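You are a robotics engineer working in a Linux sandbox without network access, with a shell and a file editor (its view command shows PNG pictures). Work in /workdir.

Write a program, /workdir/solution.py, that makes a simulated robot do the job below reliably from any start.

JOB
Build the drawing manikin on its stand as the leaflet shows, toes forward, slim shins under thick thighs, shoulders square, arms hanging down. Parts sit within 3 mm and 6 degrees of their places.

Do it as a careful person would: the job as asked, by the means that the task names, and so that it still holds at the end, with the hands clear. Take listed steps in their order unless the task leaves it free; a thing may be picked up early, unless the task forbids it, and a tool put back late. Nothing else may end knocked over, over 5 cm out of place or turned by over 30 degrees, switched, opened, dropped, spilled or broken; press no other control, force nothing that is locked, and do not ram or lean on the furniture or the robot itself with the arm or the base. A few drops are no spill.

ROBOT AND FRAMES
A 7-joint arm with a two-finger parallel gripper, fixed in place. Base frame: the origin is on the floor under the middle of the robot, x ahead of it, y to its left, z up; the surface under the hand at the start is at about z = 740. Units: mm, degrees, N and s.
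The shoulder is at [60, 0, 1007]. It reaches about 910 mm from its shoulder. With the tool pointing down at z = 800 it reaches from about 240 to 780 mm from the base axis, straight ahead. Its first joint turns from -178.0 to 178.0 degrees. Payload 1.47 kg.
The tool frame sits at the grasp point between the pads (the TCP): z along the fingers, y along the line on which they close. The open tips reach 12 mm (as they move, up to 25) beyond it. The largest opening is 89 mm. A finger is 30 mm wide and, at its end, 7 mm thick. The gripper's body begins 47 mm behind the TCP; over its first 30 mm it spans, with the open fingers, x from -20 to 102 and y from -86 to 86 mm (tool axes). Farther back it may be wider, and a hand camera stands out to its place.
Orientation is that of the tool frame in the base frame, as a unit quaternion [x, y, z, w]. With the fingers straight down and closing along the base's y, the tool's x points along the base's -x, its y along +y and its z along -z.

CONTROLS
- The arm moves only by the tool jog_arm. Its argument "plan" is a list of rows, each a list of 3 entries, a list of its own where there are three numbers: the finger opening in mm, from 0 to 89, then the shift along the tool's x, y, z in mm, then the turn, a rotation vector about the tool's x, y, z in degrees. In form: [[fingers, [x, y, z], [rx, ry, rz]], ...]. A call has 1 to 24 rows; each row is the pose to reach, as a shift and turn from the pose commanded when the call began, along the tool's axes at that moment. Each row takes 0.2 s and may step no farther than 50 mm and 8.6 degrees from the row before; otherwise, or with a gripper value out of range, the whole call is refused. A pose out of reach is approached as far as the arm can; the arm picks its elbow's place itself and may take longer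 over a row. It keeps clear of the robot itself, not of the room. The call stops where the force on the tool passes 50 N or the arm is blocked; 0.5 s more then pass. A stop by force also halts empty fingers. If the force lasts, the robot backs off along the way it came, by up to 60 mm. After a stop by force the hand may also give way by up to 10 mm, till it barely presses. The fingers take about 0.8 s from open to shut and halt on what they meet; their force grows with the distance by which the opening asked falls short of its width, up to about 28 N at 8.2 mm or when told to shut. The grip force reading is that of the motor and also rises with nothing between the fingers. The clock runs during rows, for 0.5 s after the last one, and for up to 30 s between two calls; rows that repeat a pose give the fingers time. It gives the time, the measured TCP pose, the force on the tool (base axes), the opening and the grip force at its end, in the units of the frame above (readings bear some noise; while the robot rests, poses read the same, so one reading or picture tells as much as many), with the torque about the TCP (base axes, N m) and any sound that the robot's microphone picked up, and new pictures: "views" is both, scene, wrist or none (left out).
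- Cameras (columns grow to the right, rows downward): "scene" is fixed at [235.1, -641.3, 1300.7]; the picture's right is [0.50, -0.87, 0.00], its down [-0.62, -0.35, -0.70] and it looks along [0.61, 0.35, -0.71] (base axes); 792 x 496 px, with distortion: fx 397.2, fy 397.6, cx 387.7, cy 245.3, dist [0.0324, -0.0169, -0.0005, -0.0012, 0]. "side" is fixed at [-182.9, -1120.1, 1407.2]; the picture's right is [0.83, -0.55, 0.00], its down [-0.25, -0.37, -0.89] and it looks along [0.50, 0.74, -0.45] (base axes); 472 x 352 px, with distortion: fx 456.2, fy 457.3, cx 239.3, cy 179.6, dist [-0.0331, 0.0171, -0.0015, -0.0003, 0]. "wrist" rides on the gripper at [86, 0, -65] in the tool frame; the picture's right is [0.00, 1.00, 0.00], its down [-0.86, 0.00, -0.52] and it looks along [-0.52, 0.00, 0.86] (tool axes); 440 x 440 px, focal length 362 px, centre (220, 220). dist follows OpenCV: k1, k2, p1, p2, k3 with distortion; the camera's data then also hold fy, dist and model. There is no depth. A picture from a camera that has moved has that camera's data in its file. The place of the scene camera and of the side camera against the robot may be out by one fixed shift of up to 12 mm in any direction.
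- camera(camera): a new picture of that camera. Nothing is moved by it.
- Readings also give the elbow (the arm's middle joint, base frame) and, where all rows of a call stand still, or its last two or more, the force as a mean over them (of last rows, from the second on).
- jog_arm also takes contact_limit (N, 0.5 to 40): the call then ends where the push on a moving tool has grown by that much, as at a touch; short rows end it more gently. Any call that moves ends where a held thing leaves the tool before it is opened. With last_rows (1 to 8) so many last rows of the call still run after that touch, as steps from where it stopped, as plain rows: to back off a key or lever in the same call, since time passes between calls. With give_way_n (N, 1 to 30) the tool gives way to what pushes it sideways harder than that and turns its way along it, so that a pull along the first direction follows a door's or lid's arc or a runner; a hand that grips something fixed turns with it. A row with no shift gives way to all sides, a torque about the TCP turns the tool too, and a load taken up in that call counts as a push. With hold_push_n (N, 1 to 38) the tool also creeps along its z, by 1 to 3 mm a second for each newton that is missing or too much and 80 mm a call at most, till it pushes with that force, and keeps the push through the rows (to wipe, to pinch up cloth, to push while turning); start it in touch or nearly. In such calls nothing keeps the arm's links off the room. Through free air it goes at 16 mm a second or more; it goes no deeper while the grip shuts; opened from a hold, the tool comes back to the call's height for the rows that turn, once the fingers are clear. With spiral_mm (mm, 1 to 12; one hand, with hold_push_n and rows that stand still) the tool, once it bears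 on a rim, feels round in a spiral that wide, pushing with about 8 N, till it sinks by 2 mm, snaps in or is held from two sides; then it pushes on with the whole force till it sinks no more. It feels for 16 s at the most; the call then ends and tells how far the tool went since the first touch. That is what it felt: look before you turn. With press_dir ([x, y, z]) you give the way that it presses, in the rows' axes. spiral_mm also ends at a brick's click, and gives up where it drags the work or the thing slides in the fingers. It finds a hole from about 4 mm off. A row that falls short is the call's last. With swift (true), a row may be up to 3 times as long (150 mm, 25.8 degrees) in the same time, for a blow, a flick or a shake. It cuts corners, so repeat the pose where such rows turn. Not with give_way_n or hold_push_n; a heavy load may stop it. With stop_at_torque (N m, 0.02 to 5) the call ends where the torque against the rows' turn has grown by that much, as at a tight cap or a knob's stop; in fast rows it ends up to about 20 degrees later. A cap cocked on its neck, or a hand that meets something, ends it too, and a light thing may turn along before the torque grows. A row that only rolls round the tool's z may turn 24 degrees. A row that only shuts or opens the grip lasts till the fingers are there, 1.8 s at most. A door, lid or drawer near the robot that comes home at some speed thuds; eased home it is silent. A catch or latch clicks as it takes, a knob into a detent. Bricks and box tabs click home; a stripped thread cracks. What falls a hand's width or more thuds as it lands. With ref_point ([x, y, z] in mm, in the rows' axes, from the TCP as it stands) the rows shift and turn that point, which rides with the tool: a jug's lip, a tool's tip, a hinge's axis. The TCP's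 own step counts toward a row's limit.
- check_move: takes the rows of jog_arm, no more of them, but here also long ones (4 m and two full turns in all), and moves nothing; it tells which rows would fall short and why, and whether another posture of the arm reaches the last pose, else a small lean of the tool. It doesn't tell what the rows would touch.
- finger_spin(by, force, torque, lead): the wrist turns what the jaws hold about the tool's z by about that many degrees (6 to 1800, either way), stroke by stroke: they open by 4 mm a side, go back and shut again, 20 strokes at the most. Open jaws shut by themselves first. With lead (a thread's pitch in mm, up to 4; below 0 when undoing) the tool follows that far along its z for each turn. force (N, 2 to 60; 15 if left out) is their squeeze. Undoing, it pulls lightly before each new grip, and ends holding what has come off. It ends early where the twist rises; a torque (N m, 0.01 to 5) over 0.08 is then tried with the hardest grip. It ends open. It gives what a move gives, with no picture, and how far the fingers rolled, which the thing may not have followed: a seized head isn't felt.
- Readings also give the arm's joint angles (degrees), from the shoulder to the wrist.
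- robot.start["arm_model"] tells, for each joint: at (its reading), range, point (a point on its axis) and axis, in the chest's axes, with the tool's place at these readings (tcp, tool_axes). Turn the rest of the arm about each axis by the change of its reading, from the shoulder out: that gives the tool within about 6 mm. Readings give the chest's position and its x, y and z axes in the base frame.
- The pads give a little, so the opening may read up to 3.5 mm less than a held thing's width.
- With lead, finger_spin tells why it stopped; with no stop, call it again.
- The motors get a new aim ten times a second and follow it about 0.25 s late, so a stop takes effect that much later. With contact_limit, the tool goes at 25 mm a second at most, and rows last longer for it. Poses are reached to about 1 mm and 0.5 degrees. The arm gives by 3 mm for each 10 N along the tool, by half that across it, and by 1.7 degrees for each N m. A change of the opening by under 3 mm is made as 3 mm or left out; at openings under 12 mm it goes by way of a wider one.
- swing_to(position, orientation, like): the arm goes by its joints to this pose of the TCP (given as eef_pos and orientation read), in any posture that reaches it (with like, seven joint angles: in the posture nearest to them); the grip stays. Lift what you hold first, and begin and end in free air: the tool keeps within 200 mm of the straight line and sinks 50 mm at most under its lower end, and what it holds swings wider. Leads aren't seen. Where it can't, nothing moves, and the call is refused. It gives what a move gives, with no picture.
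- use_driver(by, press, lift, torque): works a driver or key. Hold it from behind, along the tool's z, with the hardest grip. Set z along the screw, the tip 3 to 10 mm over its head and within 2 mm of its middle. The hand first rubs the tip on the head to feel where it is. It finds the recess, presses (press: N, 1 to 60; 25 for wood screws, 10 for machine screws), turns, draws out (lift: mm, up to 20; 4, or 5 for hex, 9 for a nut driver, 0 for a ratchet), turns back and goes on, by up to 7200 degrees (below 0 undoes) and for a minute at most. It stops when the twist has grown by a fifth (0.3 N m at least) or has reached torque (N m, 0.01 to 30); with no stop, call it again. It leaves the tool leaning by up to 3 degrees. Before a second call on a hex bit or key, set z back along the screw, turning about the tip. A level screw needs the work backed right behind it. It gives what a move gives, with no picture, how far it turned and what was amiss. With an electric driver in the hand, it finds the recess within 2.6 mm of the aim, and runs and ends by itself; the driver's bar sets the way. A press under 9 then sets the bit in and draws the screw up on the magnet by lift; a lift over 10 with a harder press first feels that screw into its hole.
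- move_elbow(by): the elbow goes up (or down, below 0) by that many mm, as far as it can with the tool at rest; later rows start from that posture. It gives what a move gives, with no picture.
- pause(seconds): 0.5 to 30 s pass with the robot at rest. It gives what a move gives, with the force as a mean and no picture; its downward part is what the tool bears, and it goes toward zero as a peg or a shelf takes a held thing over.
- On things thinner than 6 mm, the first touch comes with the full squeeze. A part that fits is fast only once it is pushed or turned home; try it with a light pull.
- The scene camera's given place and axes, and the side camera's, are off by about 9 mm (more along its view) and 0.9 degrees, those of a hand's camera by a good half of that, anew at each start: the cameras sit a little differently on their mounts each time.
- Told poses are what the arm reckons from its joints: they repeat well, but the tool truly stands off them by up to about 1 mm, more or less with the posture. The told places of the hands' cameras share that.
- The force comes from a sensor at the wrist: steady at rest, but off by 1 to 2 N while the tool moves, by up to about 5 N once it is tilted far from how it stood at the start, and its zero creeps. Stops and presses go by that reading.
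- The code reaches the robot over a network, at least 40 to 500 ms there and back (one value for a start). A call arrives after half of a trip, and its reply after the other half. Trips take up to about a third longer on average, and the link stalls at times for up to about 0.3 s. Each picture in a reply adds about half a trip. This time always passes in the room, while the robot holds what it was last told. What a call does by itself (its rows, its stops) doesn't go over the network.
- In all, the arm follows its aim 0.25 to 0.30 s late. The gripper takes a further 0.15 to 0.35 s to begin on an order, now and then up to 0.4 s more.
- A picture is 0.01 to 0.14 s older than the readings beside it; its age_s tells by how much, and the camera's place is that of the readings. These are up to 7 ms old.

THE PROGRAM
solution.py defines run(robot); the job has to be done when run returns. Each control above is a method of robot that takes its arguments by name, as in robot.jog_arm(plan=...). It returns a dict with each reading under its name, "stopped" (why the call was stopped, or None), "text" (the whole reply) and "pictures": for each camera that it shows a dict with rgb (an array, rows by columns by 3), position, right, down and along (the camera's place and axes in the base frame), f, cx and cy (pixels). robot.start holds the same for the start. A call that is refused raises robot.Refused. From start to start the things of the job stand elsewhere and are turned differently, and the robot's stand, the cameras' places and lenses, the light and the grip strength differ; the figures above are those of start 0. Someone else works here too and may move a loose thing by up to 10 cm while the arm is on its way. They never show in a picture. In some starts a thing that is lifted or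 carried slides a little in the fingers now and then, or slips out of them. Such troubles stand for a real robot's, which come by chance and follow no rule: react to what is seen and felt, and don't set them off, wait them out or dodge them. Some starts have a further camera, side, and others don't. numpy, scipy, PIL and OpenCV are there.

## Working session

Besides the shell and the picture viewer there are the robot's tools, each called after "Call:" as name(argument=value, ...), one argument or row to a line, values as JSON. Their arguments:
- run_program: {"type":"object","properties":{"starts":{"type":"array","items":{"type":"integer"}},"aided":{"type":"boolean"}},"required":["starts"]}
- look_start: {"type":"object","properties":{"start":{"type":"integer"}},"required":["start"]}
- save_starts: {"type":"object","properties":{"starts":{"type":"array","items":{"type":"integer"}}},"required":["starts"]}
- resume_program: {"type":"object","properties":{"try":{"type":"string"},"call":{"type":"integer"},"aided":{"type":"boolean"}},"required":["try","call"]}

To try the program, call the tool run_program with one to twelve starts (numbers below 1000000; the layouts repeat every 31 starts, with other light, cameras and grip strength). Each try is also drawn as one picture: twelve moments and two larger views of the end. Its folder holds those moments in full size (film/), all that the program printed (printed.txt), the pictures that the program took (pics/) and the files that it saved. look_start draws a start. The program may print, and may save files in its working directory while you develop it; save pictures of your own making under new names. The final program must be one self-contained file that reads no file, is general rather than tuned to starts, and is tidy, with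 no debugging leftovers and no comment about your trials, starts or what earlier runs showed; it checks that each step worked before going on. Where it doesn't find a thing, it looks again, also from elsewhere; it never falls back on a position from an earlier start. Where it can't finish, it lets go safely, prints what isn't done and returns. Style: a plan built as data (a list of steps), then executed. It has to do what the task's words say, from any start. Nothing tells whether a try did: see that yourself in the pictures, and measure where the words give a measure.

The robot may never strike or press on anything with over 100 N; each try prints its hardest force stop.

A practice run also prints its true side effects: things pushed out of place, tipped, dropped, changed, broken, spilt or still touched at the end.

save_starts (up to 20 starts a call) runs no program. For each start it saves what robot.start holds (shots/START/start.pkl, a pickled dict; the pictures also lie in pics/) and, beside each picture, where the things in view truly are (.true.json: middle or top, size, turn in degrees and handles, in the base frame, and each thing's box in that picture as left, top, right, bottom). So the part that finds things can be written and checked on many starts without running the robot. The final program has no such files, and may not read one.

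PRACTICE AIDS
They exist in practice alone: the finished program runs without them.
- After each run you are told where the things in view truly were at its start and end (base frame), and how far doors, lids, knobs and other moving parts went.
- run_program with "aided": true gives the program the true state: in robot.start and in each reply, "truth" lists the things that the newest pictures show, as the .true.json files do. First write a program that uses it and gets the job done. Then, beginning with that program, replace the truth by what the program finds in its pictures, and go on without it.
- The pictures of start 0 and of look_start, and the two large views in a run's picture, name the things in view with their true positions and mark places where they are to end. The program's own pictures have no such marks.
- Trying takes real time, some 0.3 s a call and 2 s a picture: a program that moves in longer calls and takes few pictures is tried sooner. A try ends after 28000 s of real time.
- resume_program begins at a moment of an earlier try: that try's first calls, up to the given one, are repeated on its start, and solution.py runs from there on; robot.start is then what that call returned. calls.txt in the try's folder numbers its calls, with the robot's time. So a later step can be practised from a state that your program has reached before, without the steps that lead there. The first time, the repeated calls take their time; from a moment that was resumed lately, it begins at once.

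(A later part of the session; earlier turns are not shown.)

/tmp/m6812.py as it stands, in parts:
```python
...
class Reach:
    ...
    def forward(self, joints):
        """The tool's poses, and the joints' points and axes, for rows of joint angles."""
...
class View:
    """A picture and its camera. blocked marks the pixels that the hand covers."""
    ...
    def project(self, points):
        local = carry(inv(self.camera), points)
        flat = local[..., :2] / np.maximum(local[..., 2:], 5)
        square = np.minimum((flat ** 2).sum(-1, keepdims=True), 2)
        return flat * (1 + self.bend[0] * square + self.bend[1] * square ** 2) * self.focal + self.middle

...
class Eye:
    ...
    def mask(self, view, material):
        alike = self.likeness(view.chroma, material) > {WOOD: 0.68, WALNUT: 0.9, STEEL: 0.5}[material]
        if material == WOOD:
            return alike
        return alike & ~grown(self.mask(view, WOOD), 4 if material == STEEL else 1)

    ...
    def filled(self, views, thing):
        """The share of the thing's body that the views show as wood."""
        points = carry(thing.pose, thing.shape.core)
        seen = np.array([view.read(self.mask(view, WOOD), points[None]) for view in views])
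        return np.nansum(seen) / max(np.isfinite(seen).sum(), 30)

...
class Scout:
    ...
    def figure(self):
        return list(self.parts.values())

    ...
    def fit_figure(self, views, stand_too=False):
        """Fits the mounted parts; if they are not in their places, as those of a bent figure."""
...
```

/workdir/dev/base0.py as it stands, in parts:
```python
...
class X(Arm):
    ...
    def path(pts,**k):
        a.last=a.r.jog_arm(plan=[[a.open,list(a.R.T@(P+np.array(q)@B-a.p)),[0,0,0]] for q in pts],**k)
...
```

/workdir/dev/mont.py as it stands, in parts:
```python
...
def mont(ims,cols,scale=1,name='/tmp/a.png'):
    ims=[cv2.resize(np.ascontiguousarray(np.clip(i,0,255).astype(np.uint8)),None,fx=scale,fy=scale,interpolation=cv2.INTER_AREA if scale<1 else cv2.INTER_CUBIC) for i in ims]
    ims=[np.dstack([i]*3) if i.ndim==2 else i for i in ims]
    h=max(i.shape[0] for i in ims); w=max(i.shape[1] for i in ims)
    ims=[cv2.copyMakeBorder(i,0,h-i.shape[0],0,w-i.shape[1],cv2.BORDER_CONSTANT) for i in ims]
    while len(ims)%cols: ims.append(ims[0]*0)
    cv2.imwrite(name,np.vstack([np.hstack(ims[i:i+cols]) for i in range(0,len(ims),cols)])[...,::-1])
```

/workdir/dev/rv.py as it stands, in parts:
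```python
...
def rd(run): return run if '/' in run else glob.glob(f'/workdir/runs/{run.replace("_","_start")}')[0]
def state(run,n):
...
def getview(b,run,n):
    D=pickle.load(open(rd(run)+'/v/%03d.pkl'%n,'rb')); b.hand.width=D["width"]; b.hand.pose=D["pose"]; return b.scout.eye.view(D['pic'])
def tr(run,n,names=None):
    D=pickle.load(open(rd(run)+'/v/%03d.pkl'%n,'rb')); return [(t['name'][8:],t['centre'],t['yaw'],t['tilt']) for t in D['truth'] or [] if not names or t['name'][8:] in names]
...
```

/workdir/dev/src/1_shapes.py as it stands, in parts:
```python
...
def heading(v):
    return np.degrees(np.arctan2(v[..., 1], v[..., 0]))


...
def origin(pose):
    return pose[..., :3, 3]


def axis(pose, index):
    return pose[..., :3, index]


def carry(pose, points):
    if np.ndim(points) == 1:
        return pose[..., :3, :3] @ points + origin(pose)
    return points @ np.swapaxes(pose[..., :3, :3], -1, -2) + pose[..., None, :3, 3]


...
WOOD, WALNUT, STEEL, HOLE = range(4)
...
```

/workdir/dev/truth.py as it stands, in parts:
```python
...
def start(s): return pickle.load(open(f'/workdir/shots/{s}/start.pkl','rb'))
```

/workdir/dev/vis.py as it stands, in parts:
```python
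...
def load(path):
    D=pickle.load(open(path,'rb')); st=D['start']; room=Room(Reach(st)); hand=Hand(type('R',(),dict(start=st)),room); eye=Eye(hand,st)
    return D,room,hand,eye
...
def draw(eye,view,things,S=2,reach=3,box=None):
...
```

```bash
cd /workdir/runs; for s in 1 2 10; do echo "== $s"; grep -m1 -B9 "TROUBLE the head slipped" 031_start$s/notes.txt | cut -c1-140; done; echo == 21; grep -m1 -B7 "TROUBLE the hips slipped" 031_start21/notes.txt | cut -c1-140;  grep -m1 -B7 "TROUBLE the chest slipped" 031_start21/notes.txt | cut -c1-140; echo == 7;  grep -m1 -B4 "TROUBLE the thigh slipped" 031_start7/notes.txt | cut -c1-140; for s in 2 13; do echo == $s;  grep -m1 -B5 "TROUBLE the foot slipped" 031_start$s/notes.txt | cut -c1-140; done
```

```text
== 1
1402  98 pins [-0.28 -0.03 13.77] 0
1420  98 peck [0. 0.] [ 0.11 -0.13 -7.5 ]
1429  98 seat 4 [ 0.3  -0.56 -0.13 -0.35 -0.21 -0.24]
1439  99 load chest [-0.27 -0.11 -0.2  -0.25  0.26  0.08] 0.56 0.17 27.00
1439  99 seated [ 0.28 -0.46 -0.09 -0.22 -0.29 -0.3 ]
1467 100 after chest [-0.12 -0.33 -0.03  0.04  0.32 -0.13] (0.36 0.35) 0.99 197.00
1467 100 STEP head
1474 101 take head 11.03 0 [  -3.26   -1.88   48.06 -168.77  -45.22  -22.22] [ 0.12 -0.26 -0.  ] 1.00 128.00
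1482 101 width 32.00 [-0.47 -0.   -0.26]
1488 101 TROUBLE the head slipped in the fingers
== 2
1327  96 pins [ 0.46  0.69 14.23] 0
1342  96 peck [0. 0.] [-0.16 -0.19 -6.72]
1353  96 seat 4 [ 0.47  0.57  0.32 -0.16 -0.19  0.08]
1358  97 load chest [ 0.1  -0.13 -0.16 -0.01  1.01 -0.09] 0.91 0.76 83.00
1358  97 seated [ 1.02  1.25  0.04  0.38 -0.97 -0.65]
1367  98 after chest [ 0.53  0.91  0.22 -0.02 -0.05 -0.52] (1.07 0.52) 1.00 210.00
1367  98 STEP head
1374  99 take head 11.18 0 [   0.97    3.64   48.06  102.01 -132.95   13.43] [0.65 0.15 0.  ] 1.00 132.00
1384  99 width 32.80 [ 0.49 -0.55  0.14]
1388  99 TROUBLE the head slipped in the fingers
== 10
1093  71 pins [-0.26  0.55 13.95] 0
1107  71 peck [0. 0.] [ 0.13  0.08 -6.69]
1118  71 seat 4 [-0.25  0.56 -0.35 -0.04 -0.05 -0.19]
1126  72 load chest [-0.57 -0.1   0.51 -0.2  -0.12 -0.3 ] 0.57 0.64 36.00
1126  72 seated [ 0.37  0.59 -0.54  0.02 -0.19  0.17]
1148  73 after chest [ 0.2   0.24 -1.05 -0.19  0.54  0.17] (1.22 0.60) 0.98 204.00
1148  73 STEP head
1159  74 take head 11.02 0 [   2.66    2.66   48.06   63.5  -153.31    8.36] [ 0.13 -0.3   0.  ] 1.00 132.00
1166  74 width 32.90 [ 0.15  0.26 -0.15]
1173  74 TROUBLE the head slipped in the fingers
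== 21
2135 138 seat 4 [ 1.21 -0.04 -1.86 -0.01 -0.3  -0.03]
2140 139 load thigh [ 0.02 -0.06  0.    0.12  0.09  0.01] 1.00 0.00 31.00
2140 139 seated [ 1.94  0.13 -2.5  -0.07  0.   -0.35]
2149 140 after right thigh [ 0.3  -0.    0.24 -0.09  0.34 -1.45] (0.58 0.35) 1.00 68.00
2149 140 STEP hips
2160 141 take hips 19.02 0 [ -0.     0.    26.89   0.   180.     0.  ] [-0.08 -0.07  0.  ] 1.00 220.00
2171 141 width 39.20 [-0.17  0.55  0.71]
2178 141 TROUBLE the hips slipped in the fingers
2926 223 patch 70 head [678.88 470.22 769.63] [0. 0. 1.] 0.30 0.30
2927 223 patch 50 head [594.35  96.55 778.63] [-0. -0.  1.] 1.00 1.00
2927 223 stock [-4.12  1.96 -1.94  0.04  0.33  0.28] [486.34 351.36 749.  ] [477.58 477.3  749.     0.     0.   -84.11] () (stand left foot 
2927 223 STEP stand
2927 223 STEP chest
2957 224 take chest 64.20 40 [   0.      4.09   51.09  110.4  -110.4    29.58] [0.4  0.36 0.  ] 1.00 236.00
2968 224 width 61.20 [ 0.24 -0.08  0.01]
2974 224 TROUBLE the chest slipped in the fingers
== 7
 754  41 after right shin [ 0.37 -0.17  0.08 -0.17  0.06 -0.19] (0.42 0.18) 0.75 14.00
 754  41 STEP left thigh
 765  42 take thigh 4.26 0 [  -0.     -0.     65.75 -127.28  127.28    0.  ] [-0.06 -0.23  0.  ] 1.00 157.00
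 773  42 width 28.30 [-0.42  0.66  0.35]
 780  42 TROUBLE the thigh slipped in the fingers
== 2
 421  29 STEP stand
 422  29 turn 0
 422  29 STEP left foot
 452  30 take foot 37.25 7.50 [ -0.     9.    28.89 127.28 127.28  -0.  ] [0.1  0.11 0.  ] 1.00 75.00
 459  30 width 19.60 [ 0.88 -0.69 -0.29]
 465  30 TROUBLE the foot slipped in the fingers
== 13
 558  40 load foot [-0.61  0.21  0.06  0.27 -0.27  1.29] 1.00 0.44 37.00
 565  41 load foot [-0.57  0.19  0.15  0.18 -0.46  0.34] 0.92 0.63 49.00
 570  42 load foot [-0.59  0.17  0.15  0.19 -0.46  0.27] 0.95 0.63 51.00
 570  42 sight 3 ((stand [-0.  0.  0. -0.  0.  0.] 0.91 950.00))
 570  42 pins [ 0.  0. 30.] 0
 574  42 TROUBLE the foot slipped in the fingers
```

```bash
cd /workdir/dev; export OMP_NUM_THREADS=1; cat > tmp/f3.py <<'E'
import sys; sys.path.insert(0,'/workdir/dev')
from bench import *
run=sys.argv[1]; names=sys.argv[4].split(',')
for n in range(int(sys.argv[2]),int(sys.argv[3])):
    D=pickle.load(open(rd(run)+'/v/%03d.pkl'%n,'rb')); print(n,origin(D['pose']).round(),D['joints'].round(),*[f"{a[:2]}{np.int32(b)}{c:.0f}/{d}" for a,b,c,d in tr(run,n,names)])
E
python tmp/f3.py 031_10 73 90 chest,head; grep -A8 "TROUBLE the head slipped" ../runs/031_start10/notes.txt | cut -c1-150
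```

```text
73 [ 559.  273. 1108.] [  26.   21.    3.   66.   -1.   93. -145.] ch[ 560  273 1025]-6/0 he[644 -63 775]-58/0
74 [657. -50. 876.] [ -1.  39.   0.  76. -11.  76. 139.] ch[ 560  273 1025]-6/0 he[644 -63 775]-58/0
75 [ 608.  125. 1027.] [  10.   17.    4.   85.   -2.   79. -121.] ch[ 560  273 1025]-6/0 he[907 240 754]4/76
76 [ 452.  280. 1095.] [ 36.   2.   0.  94.  -0.  86. -99.] ch[ 560  273 1025]-6/0 he[907 240 754]4/76
77 [ 354.  378. 1026.] [ 44.   1.   9. 106.   0.  74. -82.] ch[ 560  273 1025]-6/0 he[907 240 754]4/76
78 [ 227.  506. 1027.] [ 68.  11.   4.  93.  -0.  76. -62.] ch[ 560  273 1025]-6/0 he[907 240 754]4/76
79 [ 100.  633. 1026.] [ 85.  36.   3.  57.  -1.  88. -48.] ch[ 560  273 1025]-6/0 he[907 240 754]4/76
80 [ 274.  470. 1026.] [ 69.   7.  -3.  99.  -0.  73. 111.] ch[ 560  273 1025]-6/0 he[907 240 754]4/76
81 [ 402.  343. 1026.] [ 56.   0. -11. 107.  -0.  72.  91.] ch[ 560  273 1025]-6/0 he[907 240 754]4/76
82 [ 557.  186. 1095.] [21. 11. -1. 83.  0. 86. 66.] ch[ 560  273 1025]-6/0 he[907 240 754]4/76
83 [ 655.   88. 1026.] [ 8. 25.  0. 74.  0. 80. 54.] ch[ 560  273 1025]-6/0 he[907 240 754]4/76
84 [ 729.   15. 1048.] [  5.  32.  -0.  63. -11.  74.  52.] ch[ 560  273 1025]-6/0 he[907 240 754]4/76
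85 [ 438.  394. 1074.] [ 55.  20.   0.  75. -21.  93. -70.] ch[ 560  273 1025]-6/0 he[907 240 754]4/76
86 [ 381.  303. 1073.] [  52.  -15.    1.  119.  -22.   69. -106.] ch[ 560  273 1025]-6/0 he[907 240 754]4/76
87 [ 478.  126. 1074.] [  6. -19.   2. 124.  21.  64. 114.] ch[ 560  273 1025]-6/0 he[907 240 754]4/76
88 [ 633.  148. 1074.] [  4.  38.   4.  47.  18. 105.  64.] ch[ 560  273 1025]-6/0 he[907 240 754]4/76
89 [584. 397. 983.] [  36.   42.    2.   54.   -2.   84. -142.] ch[ 560  273 1025]-6/0 he[907 240 754]4/76
1173  74 TROUBLE the head slipped in the fingers
1173  74 STEP free hand
1175  74 STEP overview
1271  88 filled left foot 0.98
1271  88 filled right foot 0.97
1271  88 filled left shin 0.99
1271  88 filled right shin 0.99
1271  88 filled left thigh 0.98
1271  88 filled right thigh 0.99
```

```bash
cd /workdir/dev; export OMP_NUM_THREADS=1; python tmp/f3.py 031_10 90 104 chest,head | cut -c1-130; grep -A45 "TROUBLE the head slipped" ../runs/031_start10/notes.txt | grep -v "filled [lr]" | cut -c1-170 | sed -n 5,24p; grep -c . ../runs/031_start10/calls.txt
```

```text
90 [587. 381. 983.] [  34.   39.    4.   59.   -3.   82. -153.] ch[ 560  273 1025]-6/0 he[907 240 754]4/76
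91 [719. 209. 905.] [ 9. 50. -1. 57. 32. 76. 79.] ch[ 560  273 1025]-6/0 he[907 240 754]4/76
92 [744. -11. 986.] [   0.   36.    3.   66.  -15.   69. -127.] ch[ 560  273 1025]-6/0 he[907 240 754]4/76
93 [720. 209. 986.] [  19.   35.    0.   70.   -8.   62. -152.] ch[ 560  273 1025]-6/0 he[907 240 754]4/76
94 [ 382.  -16. 1026.] [  -1.  -30.   -1.  135.   -1.   76. -136.] ch[ 560  273 1025]-6/0 he[907 240 754]4/76
95 [ 169.  195. 1027.] [ 60. -52.   0. 147.   0.  85. -74.] ch[ 560  273 1025]-6/0 he[907 240 754]4/76
96 [ -43.  408. 1026.] [101. -11.   3. 119.   1.  72. -32.] ch[ 560  273 1025]-6/0 he[907 240 754]4/76
97 [211. 628. 986.] [  75.   25.    5.   84.  -13.   59. -139.] ch[ 560  273 1025]-6/0 he[907 240 754]4/76
98 [  25.  708. 1049.] [ 83.  33.   5.  67.  22.  62. -55.] ch[ 560  273 1025]-6/0 he[907 240 754]4/76
99 [  90.  654. 1027.] [ 89.  41.  -3.  48.   1.  90. 132.] ch[ 560  273 1025]-6/0 he[907 240 754]4/76
100 [362. 578. 986.] [ 60.  26.   0.  83.   9.  58. 142.] ch[ 560  273 1025]-6/0 he[907 240 754]4/76
101 [ 155.  278. 1026.] [ 72. -37.  -0. 140.  -0.  77.  97.] ch[ 560  273 1025]-6/0 he[907 240 754]4/76
102 [ 345.   31. 1026.] [  5. -39.   1. 141.   1.  77.  51.] ch[ 560  273 1025]-6/0 he[907 240 754]4/76
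103 [ 557. -180. 1027.] [-19.  10.  -1.  96.   1.  74.  25.] ch[ 560  273 1025]-6/0 he[907 240 754]4/76
1271  88 filled waist ball 0.98
1271  88 filled chest 0.50
1275  88 patch 268 arm [728.51  24.72 758.02] [ 0.28 -0.96  0.03] 1.00 1.00
1276  88 patch 263 arm [169.82 583.18 758.13] [0.29 0.96 0.03] 0.99 1.00
1281  88 patch 23 head [674.85 398.86 769.63] [0. 0. 1.] 0.20 0.20
1332  91 patch 23 head [673.57 398.62 769.64] [ 0. -0.  1.] 0.14 0.14
1447 108 patch 23 head [669.58 392.03 769.64] [-0.  0.  1.] 0.19 0.19
1448 108 stock [ 0.94  0.23 -0.62  0.14  0.81  0.  ] [440.92 297.06 749.  ] [559.13 273.05 749.     0.    -0.    -6.03] (chest head) (stand left foot right foot left shin
1448 108 STEP stand
1448 108 STEP chest
1448 108 TROUBLE no chest is to be seen
1448 108 STEP free hand
1454 108 STEP overview
1539 122 filled hips 0.94
1539 122 filled waist ball 0.00
1539 122 filled chest 0.00
1541 122 patch 284 arm [169.43 583.24 757.91] [0.28 0.96 0.03] 1.01 0.99
1543 122 patch 278 arm [728.71  24.74 758.03] [ 0.25 -0.97  0.03] 1.01 1.00
1641 136 stock [ 0.94  0.23 -0.62  0.14  0.81  0.  ] [440.92 297.06 749.  ] [559.43 272.88 749.    -0.     0.    -5.59] (waist ball chest head) (stand left foot right foo
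1641 136 STEP stand
934
```

```bash
cd /workdir/dev; cat > tmp/slips.py <<'E'
import sys,glob,re,numpy as np
for d in sorted(sum((glob.glob(f'/workdir/runs/{r}_*') for r in sys.argv[1:]),[])):
    L=open(d+'/notes.txt').readlines(); out=[]; n=0
    for i,l in enumerate(L):
        if ' width ' in l:
            name=L[i-1].split()[3]; n+=1; first=True
            for k,m in enumerate(L[i+1:]):
                if ' width ' in m or ' after ' in m or 'STEP' in m: break
                if 'slipped' in m: out.append(f'#{n}{name}:DROP{"" if k==0 else "(late)"}+{int(m.split()[0])-int(l.split()[0])}s'); break
                if ' load ' in m and first:
                    v=np.array(re.findall(r'\[([^\]]*)\]',m)[0].split(),float); first=False
                    if np.linalg.norm(v[:3])>2 or abs(v[4])>5: out.append(f'#{n}{name}:{v[[0,2,4]].round(1).tolist()}')
    print(d[14:],n,*out)
E
python tmp/slips.py 029 031; grep -h -A1 "take head" ../runs/0{29,31}_*/notes.txt | grep -v "^--" | paste - - | awk '{print $7,$8,$9,$10, $(NF-4),$(NF-3),$(NF-2)}' | cut -c1-60 | tr '\n' ';'
```

```text
029_start0 12
029_start2 9 #1foot:[-4.7, 0.3, 0.4] #1foot:DROP(late)+57s
029_start4 14
029_start5 13
029_start6 16
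029_start9 14 #3foot:[2.4, 0.8, -0.3] #4foot:[-1.5, 6.1, 1.6]
031_start1 12 #12head:DROP+6s
031_start10 11 #11head:DROP+7s
031_start13 5 #2foot:[-3.3, 0.1, 0.2] #3foot:DROP(late)+28s
031_start14 13
031_start2 12 #2foot:DROP+6s #3foot:[2.3, -0.4, 0.2] #9hips:[0.4, 3.6, -0.4] #12head:DROP+4s
031_start20 17
031_start21 15 #6foot:[-3.0, 0.2, 0.1] #12hips:DROP+7s #13hips:[0.5, 2.0, 0.1] #15chest:DROP+6s
031_start25 13
031_start3 13
031_start30 15 #2foot:[-3.2, -0.1, -1.2] #14arm:[0.6, 1.2, -0.7]
031_start7 15 #6thigh:DROP+7s
031_start8 13 #2foot:[-2.1, 0.1, 0.2]
[ -0.97 -3.64 48.06 width 32.70 [-0.35;[ 0. -19.7 34.98 width 31.60 [0.46;[ 0. -0. 48.55 width 32.70 [-0.37;[ 0. 0. 48.55 31.60 [ 0.41;[ 0. -0. 48.55 width 32.80 [0.21;[ -3.26 -1.88 48.06 width 32.00 [-0.47;[ 2.66 2.66 48.06 32.90 [ 0.15;[ -0. 0. 48.55 width 32.50 [0.13;[ 0.97 3.64 48.06 32.80 [ 0.49;[ 0. -3.77 48.06 32.40 [ 0.18;[ 0. -0. 48.55 [ 0.37 -0.07;[ 0. -0. 48.55 width 32.90 [-0.23;[ 0. -0. 48.55 width 31.50 [-0.07;[ -0. 0. 48.55 width 31.90 [-0.46;[ -3.26 -1.88 48.06 width 32.90 [0.42;[ 0. 0. 48.55 width 32.50 [-0.08;
```

```bash
cd /workdir/dev; export OMP_NUM_THREADS=1; cat > tmp/f4.py <<'E'
import sys; sys.path.insert(0,'/workdir/dev')
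from bench import *
run,n=sys.argv[1],int(sys.argv[2]); b,v=state(run,n); V=[getview(b,run,k) for k in range(n-3,n+1)]; e=b.scout.eye
things=b.scout.figure(); b.scout.fit_figure(V,stand_too=True)
print([(t.shape.name[:5],round(t.match,2),int(t.missed),int(t.support),round(e.filled(V,t),2)) for t in things], e.white,e.vividness)
ims=[np.ascontiguousarray(draw(e,v,things,S=1)) for v in V]+[np.dstack([np.uint8(e.mask(v,WOOD))[::-1,::-1]*255]*3) for v in V]
mont([cv2.resize(i,(330,330),interpolation=cv2.INTER_AREA) for i in ims],4)
E
python tmp/f4.py 031_10 88
```

```text
[('stand', np.float64(0.97), 26, 551, np.float64(0.39)), ('foot', np.float64(0.06), 51, -48, np.float64(0.75)), ('foot', np.float64(0.07), 83, -77, np.float64(0.67)), ('shin', np.float64(0.17), 42, -34, np.float64(0.68)), ('shin', np.float64(0.06), 32, -30, np.float64(0.65)), ('thigh', np.float64(0.23), 56, -39, np.float64(0.77)), ('thigh', np.float64(0.15), 83, -68, np.float64(0.4)), ('hips', np.float64(0.12), 102, -88, np.float64(0.73)), ('waist', np.float64(0.05), 2, -1, np.float64(0.8)), ('chest', np.float64(0.26), 45, -29, np.float64(0.52))] [ 0.   -0.03] 1.0256664
```

View /tmp/a.png

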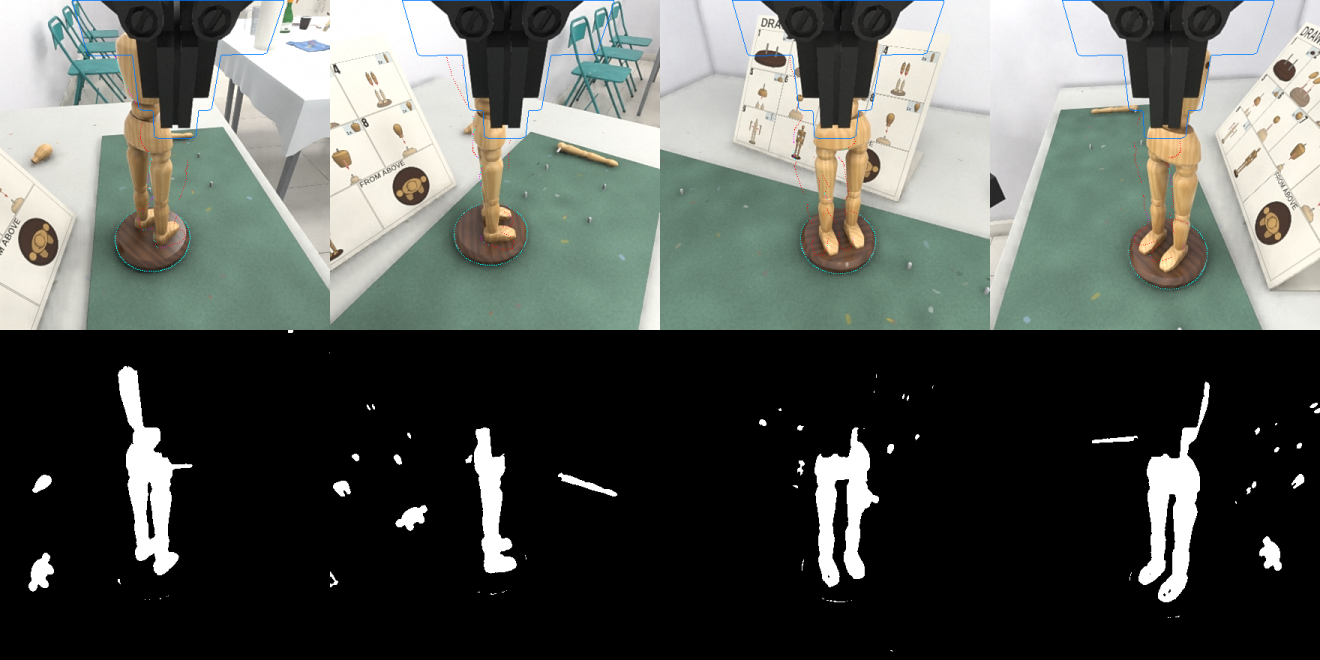

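```bash
cd /workdir/dev; export OMP_NUM_THREADS=1; cd ../runs; echo == 13; grep -A8 "TROUBLE the foot slipped" 031_start13/notes.txt | cut -c1-120; grep -n -i -E "stop" 031_start13/calls.txt | head -3; echo == 25; grep -m1 -B7 -A5 "refused" 031_start25/notes.txt | cut -c1-170; grep -c refused 031_start25/notes.txt; cd ../dev; python tmp/f3.py 031_13 42 47 foot,stand | cut -c1-170
```

```text
== 13
 574  42 TROUBLE the foot slipped in the fingers
 574  42 STEP free hand
 580  42 STEP overview
 663  56 filled left foot 0.00
 663  56 filled right foot 0.00
 663  56 filled left shin 0.00
 663  56 filled right shin 0.00
 666  56 patch 300 hips [232.4  512.38 764.6 ] [0. 0. 1.] 1.07 1.00
 668  56 patch 259 arm [780.95 138.85 758.07] [ 0.27 -0.96  0.03] 1.00 1.00
== 25
 453  23 peck [0. 0.] [ 0.09  0.06 -6.  ]
 464  23 seat 4 [ 0.05 -0.37 -0.12  0.07  0.13 -0.01]
 464  23 seated [ 0.05 -0.37 -0.12  0.07  0.13 -0.01]
 473  24 after left foot [-0.14  0.18  0.05  0.53 -0.69  0.04] (0.25 0.87) 0.95 54.00
 473  24 STEP right foot
 511  25 take foot 138.90 76.25 [  -0.    -10.     30.58 -127.28  127.28    0.  ] [-2.31 -0.44 -0.53] 1.00 83.00
 520  25 width 20.80 [ 0.36 -0.08  0.57]
 527  25 refused [  31.8  -12.8    4.1  145.2 -124.4  -12.3  -77.7] [ 43.87  -9.7    2.7  142.07 -83.9    7.52 -78.46]
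 543  26 load foot [-0.39  0.27 -0.16  0.23  0.06 -0.47] 1.00 0.23 36.00
 551  27 load foot [-0.35  0.24 -0.26  0.13  0.02 -0.46] 1.00 0.60 57.00
 558  28 load foot [-0.27  0.32 -0.3   0.16  0.05 -0.21] 0.94 0.60 47.00
 558  28 sight 3 ((stand [ 0. -0.  0.  0.  0.  0.] 0.99 893.00))
 558  28 pins [ 0.  0. 30.] 0
1965
42 [538. 425. 878.] [41. 38.  1. 78. -1. 64. 42.] st[529 444 774]-91/0 fo[517 425 857]-90/0 fo[413 519 757]-145/0
43 [ 667.  180. 1027.] [  16.   36.    1.   57.   -0.   88. -137.] st[529 444 774]-91/0 fo[408 404 755]71/158 fo[413 519 757]-145/0
44 [ 565.  342. 1027.] [ 32.  29.   2.  68.  -1.  84. -99.] st[529 444 774]-91/0 fo[408 404 755]71/158 fo[413 519 757]-145/0
45 [ 439.  471. 1027.] [ 49.  27.   2.  71.  -0.  82. -82.] st[529 444 774]-91/0 fo[408 404 755]71/158 fo[413 519 757]-145/0
46 [ 313.  600. 1027.] [ 66.  42.   2.  47.  -1.  91. -66.] st[529 444 774]-91/0 fo[408 404 755]71/158 fo[413 519 757]-145/0
```

```bash
cd /workdir/dev; export OMP_NUM_THREADS=1; cd ../runs; echo == 13; grep -E "TROUBLE|stock|refused|patch .* (foot|head)" 031_start13/notes.txt | cut -c1-150 | sed -n 4,24p; echo == 25; grep -B6 -A4 -m2 "refused" 031_start25/notes.txt | tail -11 | cut -c1-170;  tail -2 031_start25/notes.txt | cut -c1-170; head -c 300 031_start13/calls.txt
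```

```text
== 13
 256  14 stock [-1.34  2.43  2.14 -0.32  0.71 -0.32] [496.14 412.95 749.  ] [527.79 444.48 749.     0.     0.   135.05] () (stand)
 384  23 TROUBLE the foot sits badly in the fingers
 499  38 patch 132 foot [303.19 631.12 757.21] [ 0. -0.  1.] 1.06 1.00
 500  38 patch 110 foot [414.85 516.06 757.21] [ 0. -0.  1.] 1.09 1.00
 503  38 patch 50 head [519.86 179.45 778.63] [-0. -0.  1.] 1.00 1.00
 509  38 stock [-1.34  2.43  2.14 -0.32  0.71 -0.32] [496.14 412.95 749.  ] [528.1  445.06 749.    -0.    -0.   -90.32] () (stand)
 574  42 TROUBLE the foot slipped in the fingers
 671  56 patch 112 foot [411.62 403.58 756.82] [ 0.02  0.32 -0.95] 0.90 0.94
 672  56 patch 107 foot [414.65 516.04 757.21] [ 0. -0.  1.] 1.08 1.00
 675  56 patch 62 foot [248.97 725.1  757.21] [-0. -0.  1.] 0.55 0.59
 676  56 patch 54 head [520.   179.32 778.63] [ 0. -0.  1.] 1.00 1.00
 786  62 refused [ 92.5  41.1   2.5  70.  -17.8  65.4   8. ] [111.83  41.43   0.    70.02 -31.67  60.83 -98.07]
 788  62 TROUBLE the arm was stopped on its way
 882  76 patch 116 foot [411.51 403.6  756.61] [ 0.01  0.33 -0.94] 0.92 0.96
 884  76 patch 109 foot [414.86 516.24 757.21] [ 0. -0.  1.] 1.08 1.00
 888  76 patch 70 foot [805.04 162.5  757.21] [ 0. -0.  1.] 0.51 0.56
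 889  76 patch 55 head [519.75 179.41 778.63] [-0. -0.  1.] 1.00 1.00
1009  88 refused [  78.    37.7    3.5   79.   -29.7   42.6 -124.9] [111.83  41.43   0.    70.02 -31.67  60.83 -98.07]
1010  88 refused [  92.3   39.7    5.6   74.4  -34.    52.5 -109.8] [111.83  41.43   0.    70.02 -31.67  60.83 -98.07]
1011  88 TROUBLE the arm was stopped on its way
1084 102 patch 115 foot [414.91 516.04 757.21] [ 0. -0.  1.] 1.08 1.00
== 25
1582  81 load head [ 0.15  0.03  0.21  0.07 -0.07  0.02] 1.00 0.00 53.00
1582  81 seated [ 0.58 -0.54 -0.69 -0.17 -0.1  -0.3 ]
1593  82 after head [ 0.3  -0.16  0.18 -0.11  0.5   0.54] (0.59 0.51) 1.00 73.00
1593  82 STEP left arm
1602  83 take arm 37.47 7.50 [  5.56 -20.76  73.   -58.11 -75.73 -58.11] [-2.3   3.09 -0.06] 1.00 180.00
1609  83 width 16.70 [-0.61 -0.02 -0.22]
1655  83 refused [ 79.5  10.7   4.3  99.2 -24.4  78.5  67.4] [117.77   8.75   0.13 117.68 -24.64  83.6  119.03]
1659  83 refused [ 95.1   9.7   5.9 108.5 -25.   81.2  93.4] [117.77   8.75   0.13 117.68 -24.64  83.6  119.03]
1661  83 refused [105.8   9.3   3.7 113.  -24.8  82.4 106.2] [117.77   8.75   0.13 117.68 -24.64  83.6  119.03]
1663  83 refused [108.1   8.9   5.8 115.5 -25.2  83.1 112.9] [117.77   8.75   0.13 117.68 -24.64  83.6  119.03]
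1666  83 refused [ 92.8   9.8  26.3 117.2 -27.7  85.4 121.8] [117.7    6.81   0.   139.77 -53.91 111.24 153.58]
3901  83 refused [ 89.    9.5  30.2 128.2 -42.   99.8 138.9] [ 97.13   8.9   21.68 128.34 -41.4   99.06 138.3 ]
3903  83 refused [ 89.    9.5  30.2 128.2 -42.   99.8 138.9] [105.25   8.3   13.15 128.48 -40.8   98.32 137.69]
1 0.8 s jog_arm
2 3.5 s swing_to
3 4.9 s swing_to
4 6.3 s swing_to
5 7.4 s pause
6 7.5 s camera
7 9.5 s swing_to
8 10.6 s pause
9 10.7 s camera
10 12.1 s swing_to
11 13.2 s pause
12 13.2 s camera
13 15.4 s swing_to
14 16.4 s pause
15 16.5 s camera
16 18.8 s swing_to
17 19.9 s pause
18 20.0 s camera
```

```bash
cd /workdir/dev; python - <<'E'
import pickle,numpy as np,cv2
ims=[]
for r in ('031_start13','031_start25','029_start0','029_start9'):
    st=pickle.load(open(f'/workdir/runs/{r}/start.pkl','rb')); print(r,{k:np.round(p['position']).tolist() for k,p in st['pictures'].items()},np.round(st['chest position']),np.round(st['arm_model']['point'][0]))
    if 'side' in st['pictures']: ims.append(cv2.resize(st['pictures']['side']['rgb'],(472,352)))
print(len(ims)); cv2.imwrite('/tmp/a.png',np.hstack(ims[:3])[...,::-1])
E
```

```text
031_start13 {'scene': [229.0, 496.0, 1296.0], 'wrist': [304.0, -32.0, 1165.0], 'side': [645.0, -459.0, 1202.0]} [  -0.    0. 1007.] [60.  0.  0.]
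031_start25 {'scene': [397.0, 492.0, 1455.0], 'wrist': [312.0, -35.0, 1109.0], 'side': [554.0, -933.0, 1164.0]} [   0.    0. 1007.] [60.  0.  0.]
029_start0 {'scene': [235.0, -641.0, 1301.0], 'wrist': [361.0, -111.0, 1071.0], 'side': [-183.0, -1120.0, 1407.0]} [  -0.    0. 1007.] [60.  0.  0.]
029_start9 {'scene': [220.0, -635.0, 1299.0], 'wrist': [372.0, -39.0, 1066.0], 'side': [-53.0, -930.0, 1145.0]} [   0.   -0. 1007.] [60.  0.  0.]
4
```

View /tmp/a.png

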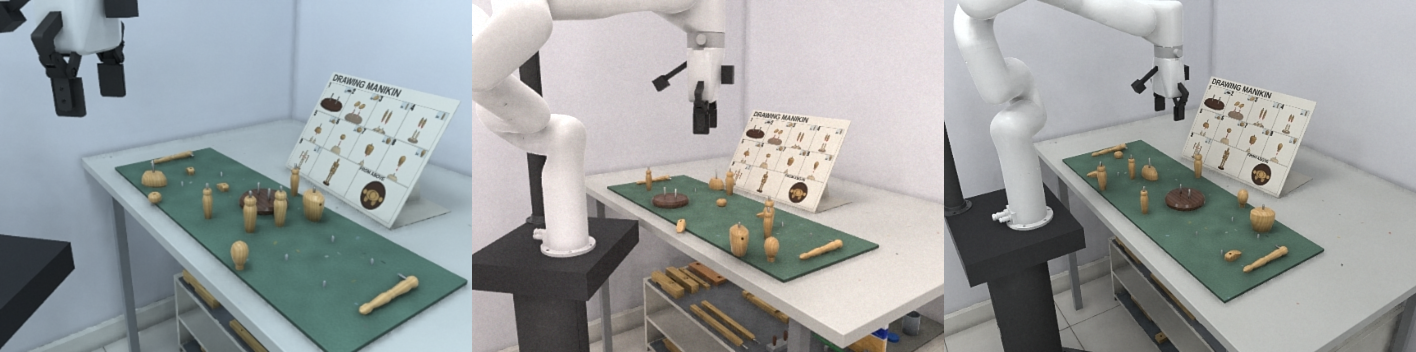

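```bash
cd /workdir/dev; export OMP_NUM_THREADS=1; cat > tmp/f5.py <<'E'
import sys; sys.path.insert(0,'/workdir/dev')
from bench import *
ims=[]
for run in sys.argv[1:]:
    b,_=state(run,20); st=b.hand.robot.start
    if 'side' not in st['pictures']: print(run,'no side'); continue
    v=View(st['pictures']['side']); im=cv2.resize(np.uint8(v.rgb),None,fx=1.4,fy=1.4); B=b.room.board
    for u in range(-600,-1101,-100):
        P=v.project(carry(B,np.array([(u,w,-749) for w in range(-900,300,100)])))*1.4; cv2.polylines(im,[np.int32(P)],False,(255,0,0) if u%200 else (0,0,255),1)
        k=[p for p in P if 0<p[0]<640 and 20<p[1]<485]
        if k: cv2.putText(im,str(-u//100),tuple(np.int32(k[len(k)//3])),0,.5,(0,120,0),2)
    cv2.putText(im,run,(300,20),0,.6,(255,0,0),2); ims.append(im[:,:460]); print(run,origin(B).round(),heading(axis(B,0)).round(),origin(v.camera).round())
mont(ims,3)
E
python tmp/f5.py 031_13 031_25 029_0 029_9 031_20 031_3 031_14 | grep -v xx
```

```text
031_13 [496. 413. 749.] -46.0 [ 645. -459. 1202.]
031_25 [370. 324. 749.] -45.0 [ 554. -933. 1164.]
029_0 [ 442. -123.  749.] -89.0 [ -183. -1120.  1407.]
029_9 [ 427. -100.  749.] -92.0 [ -53. -930. 1145.]
031_20 [463. 443. 749.] -46.0 [ 909. -332. 1078.]
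031_3 [ 439. -100.  749.] -92.0 [ -290. -1101.  1248.]
031_14 [419. 271. 749.] -47.0 [ 535. -596. 1297.]
```

View /tmp/a.png

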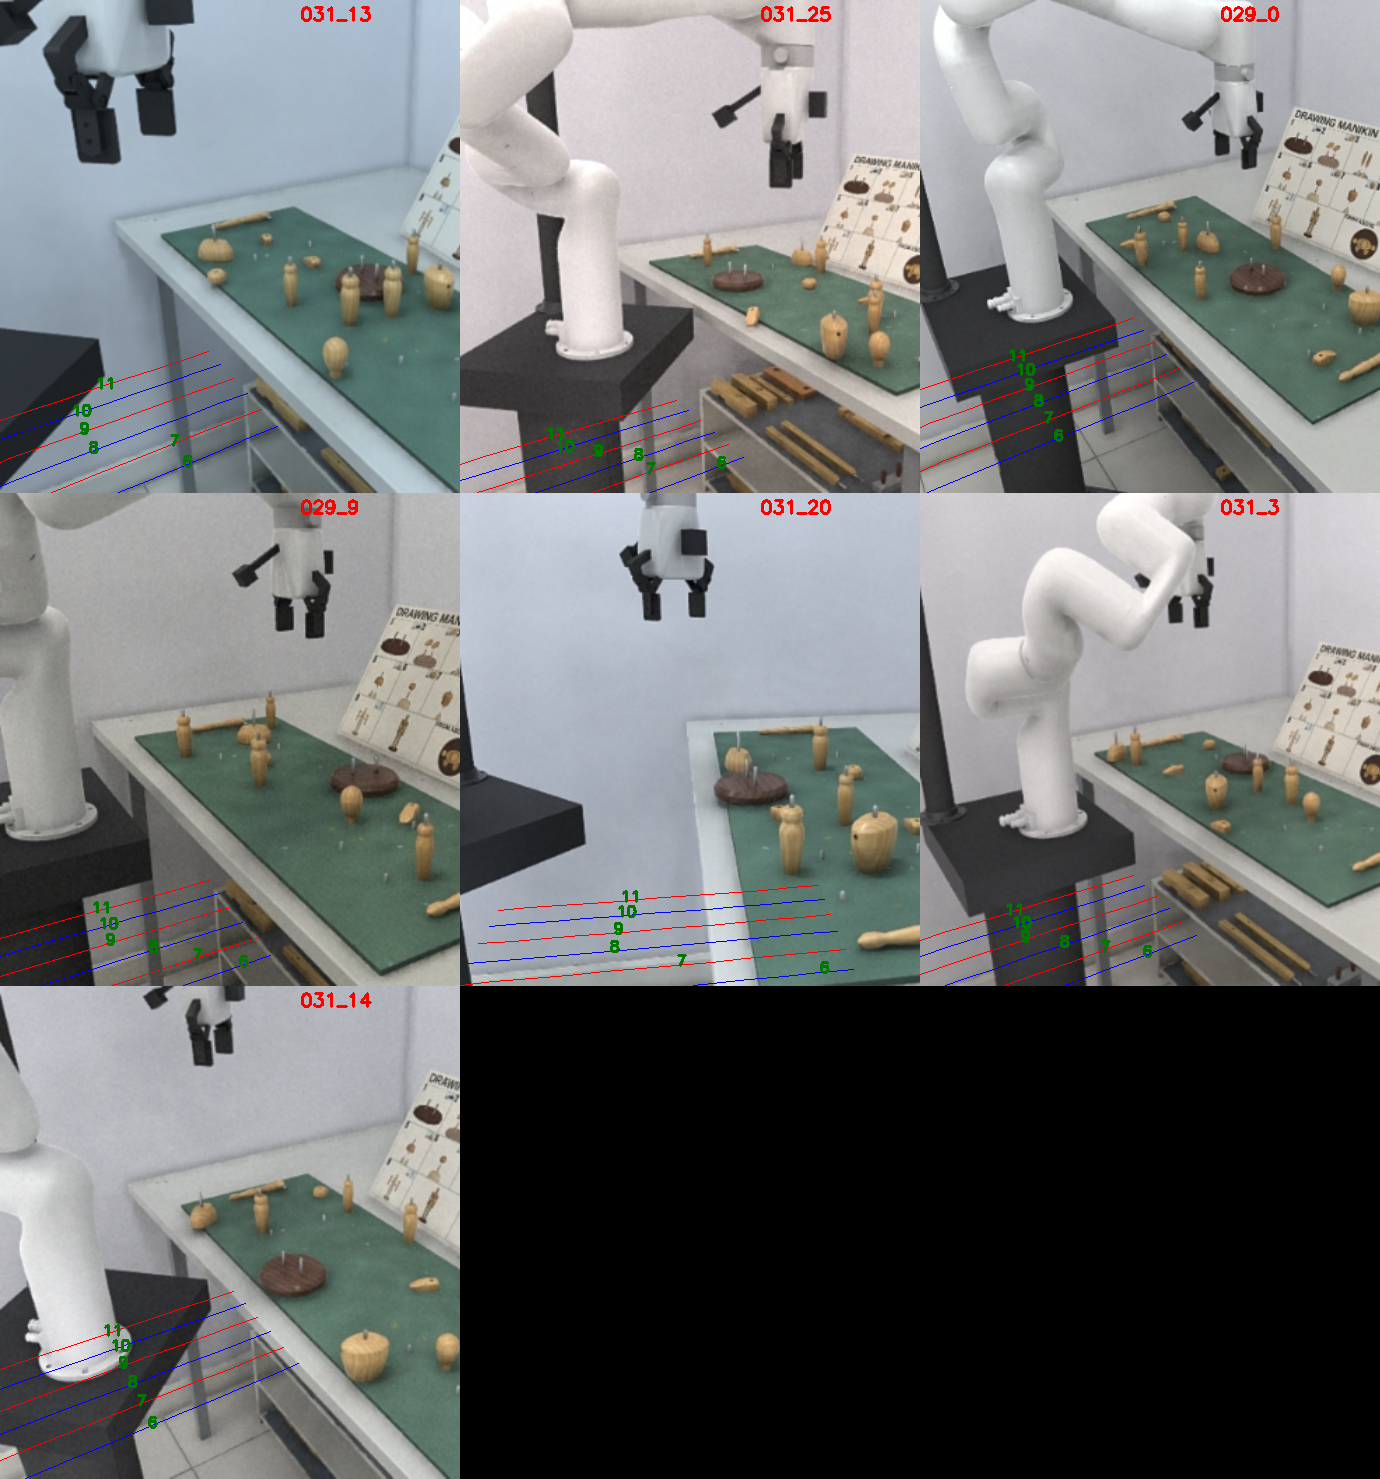

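```bash
cd /workdir/dev; export OMP_NUM_THREADS=1; cat > tmp/f5.py <<'E'
import sys; sys.path.insert(0,'/workdir/dev')
from bench import *
import re
for run,p,q in [('031_25',(90,308),(135,345)),('029_0',(15,290),(118,303)),('031_3',(25,319),(128,328)),('031_20',(5,285),None)]:
    b,_=state(run,20); v=View(b.hand.robot.start['pictures']['side']); out=[]
    for x in (p,q):
        if x: d=v.camera[:3,:3]@np.r_[(np.array(x)/1.4-v.middle)/v.focal,1]; o=origin(v.camera); out.append((o+d*(745-o[2])/d[2]).round())
    print(run,*out,round(norm(out[0]-o)/v.focal*30/1.4))
# clearance to candidate masts for refused and reached postures
R,OK=[],[]
for d in glob.glob('/workdir/runs/029_*')+glob.glob('/workdir/runs/031_*'):
    for l in open(d+'/notes.txt'):
        if ' refused [' in l:
            q=np.array([[float(x) for x in m.split()] for m in re.findall(r'\[([^\]]*)\]',l)])
            if np.abs(q[0]-q[1]).max()<22 and abs(q[1,2])<3 and abs(q[1,5])>30: R.append(q[1])
    OK+=[pickle.load(open(f,'rb'))['joints'] for f in glob.glob(d+'/v/*.pkl')]
R=np.unique(np.round(R),axis=0); OK=np.array(OK); pickle.dump((R,OK),open('/tmp/q.pkl','wb'))
reach=b.room.reach
for q in R: print(q,reach.forward(q[None])[1][0,[3,5]].round().tolist())
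print(reach.forward(np.zeros((1,7)))[1][0].round().tolist(), OK[:,0].min(),OK[:,0].max())
E
python tmp/f5.py
```

```text
031_25 [-128.  193.  745.] [ 51.  24. 745.] 65
029_0 [-97. 196. 745.] [ 64.  27. 745.] 69
031_3 [-83. 195. 745.] [ 64.  31. 745.] 66
031_20 [-124.  179.  745.] 59
[ -70.  -39.    0.  140.    1.   78. -158.] [[11.0, 135.0, 1268.0], [131.0, -195.0, 1279.0]]
[ -54.  -49.   -1.  143.    7.   95. -145.] [[-50.0, 150.0, 1239.0], [150.0, -133.0, 1292.0]]
[ -54.  -49.   -1.  143.    7.   96. -145.] [[-50.0, 150.0, 1239.0], [150.0, -133.0, 1292.0]]
[ -51.  -57.    0.  146.   10.  103. -141.] [[-77.0, 169.0, 1211.0], [138.0, -96.0, 1294.0]]
[112.  41.   0.  70. -32.  61. -98.] [[-27.0, 215.0, 1194.0], [-157.0, 537.0, 1143.0]]
[118.   9.   0. 118. -25.  84. 119.] [[14.0, 86.0, 1288.0], [-136.0, 369.0, 1144.0]]
[[60.0, -0.0, 1007.0], [60.0, -0.0, 1007.0], [60.0, 0.0, 1300.0], [113.0, -0.0, 1300.0], [35.0, -0.0, 1642.0], [35.0, -0.0, 1642.0], [-41.0, 0.0, 1739.0]] -63.6 105.9
```

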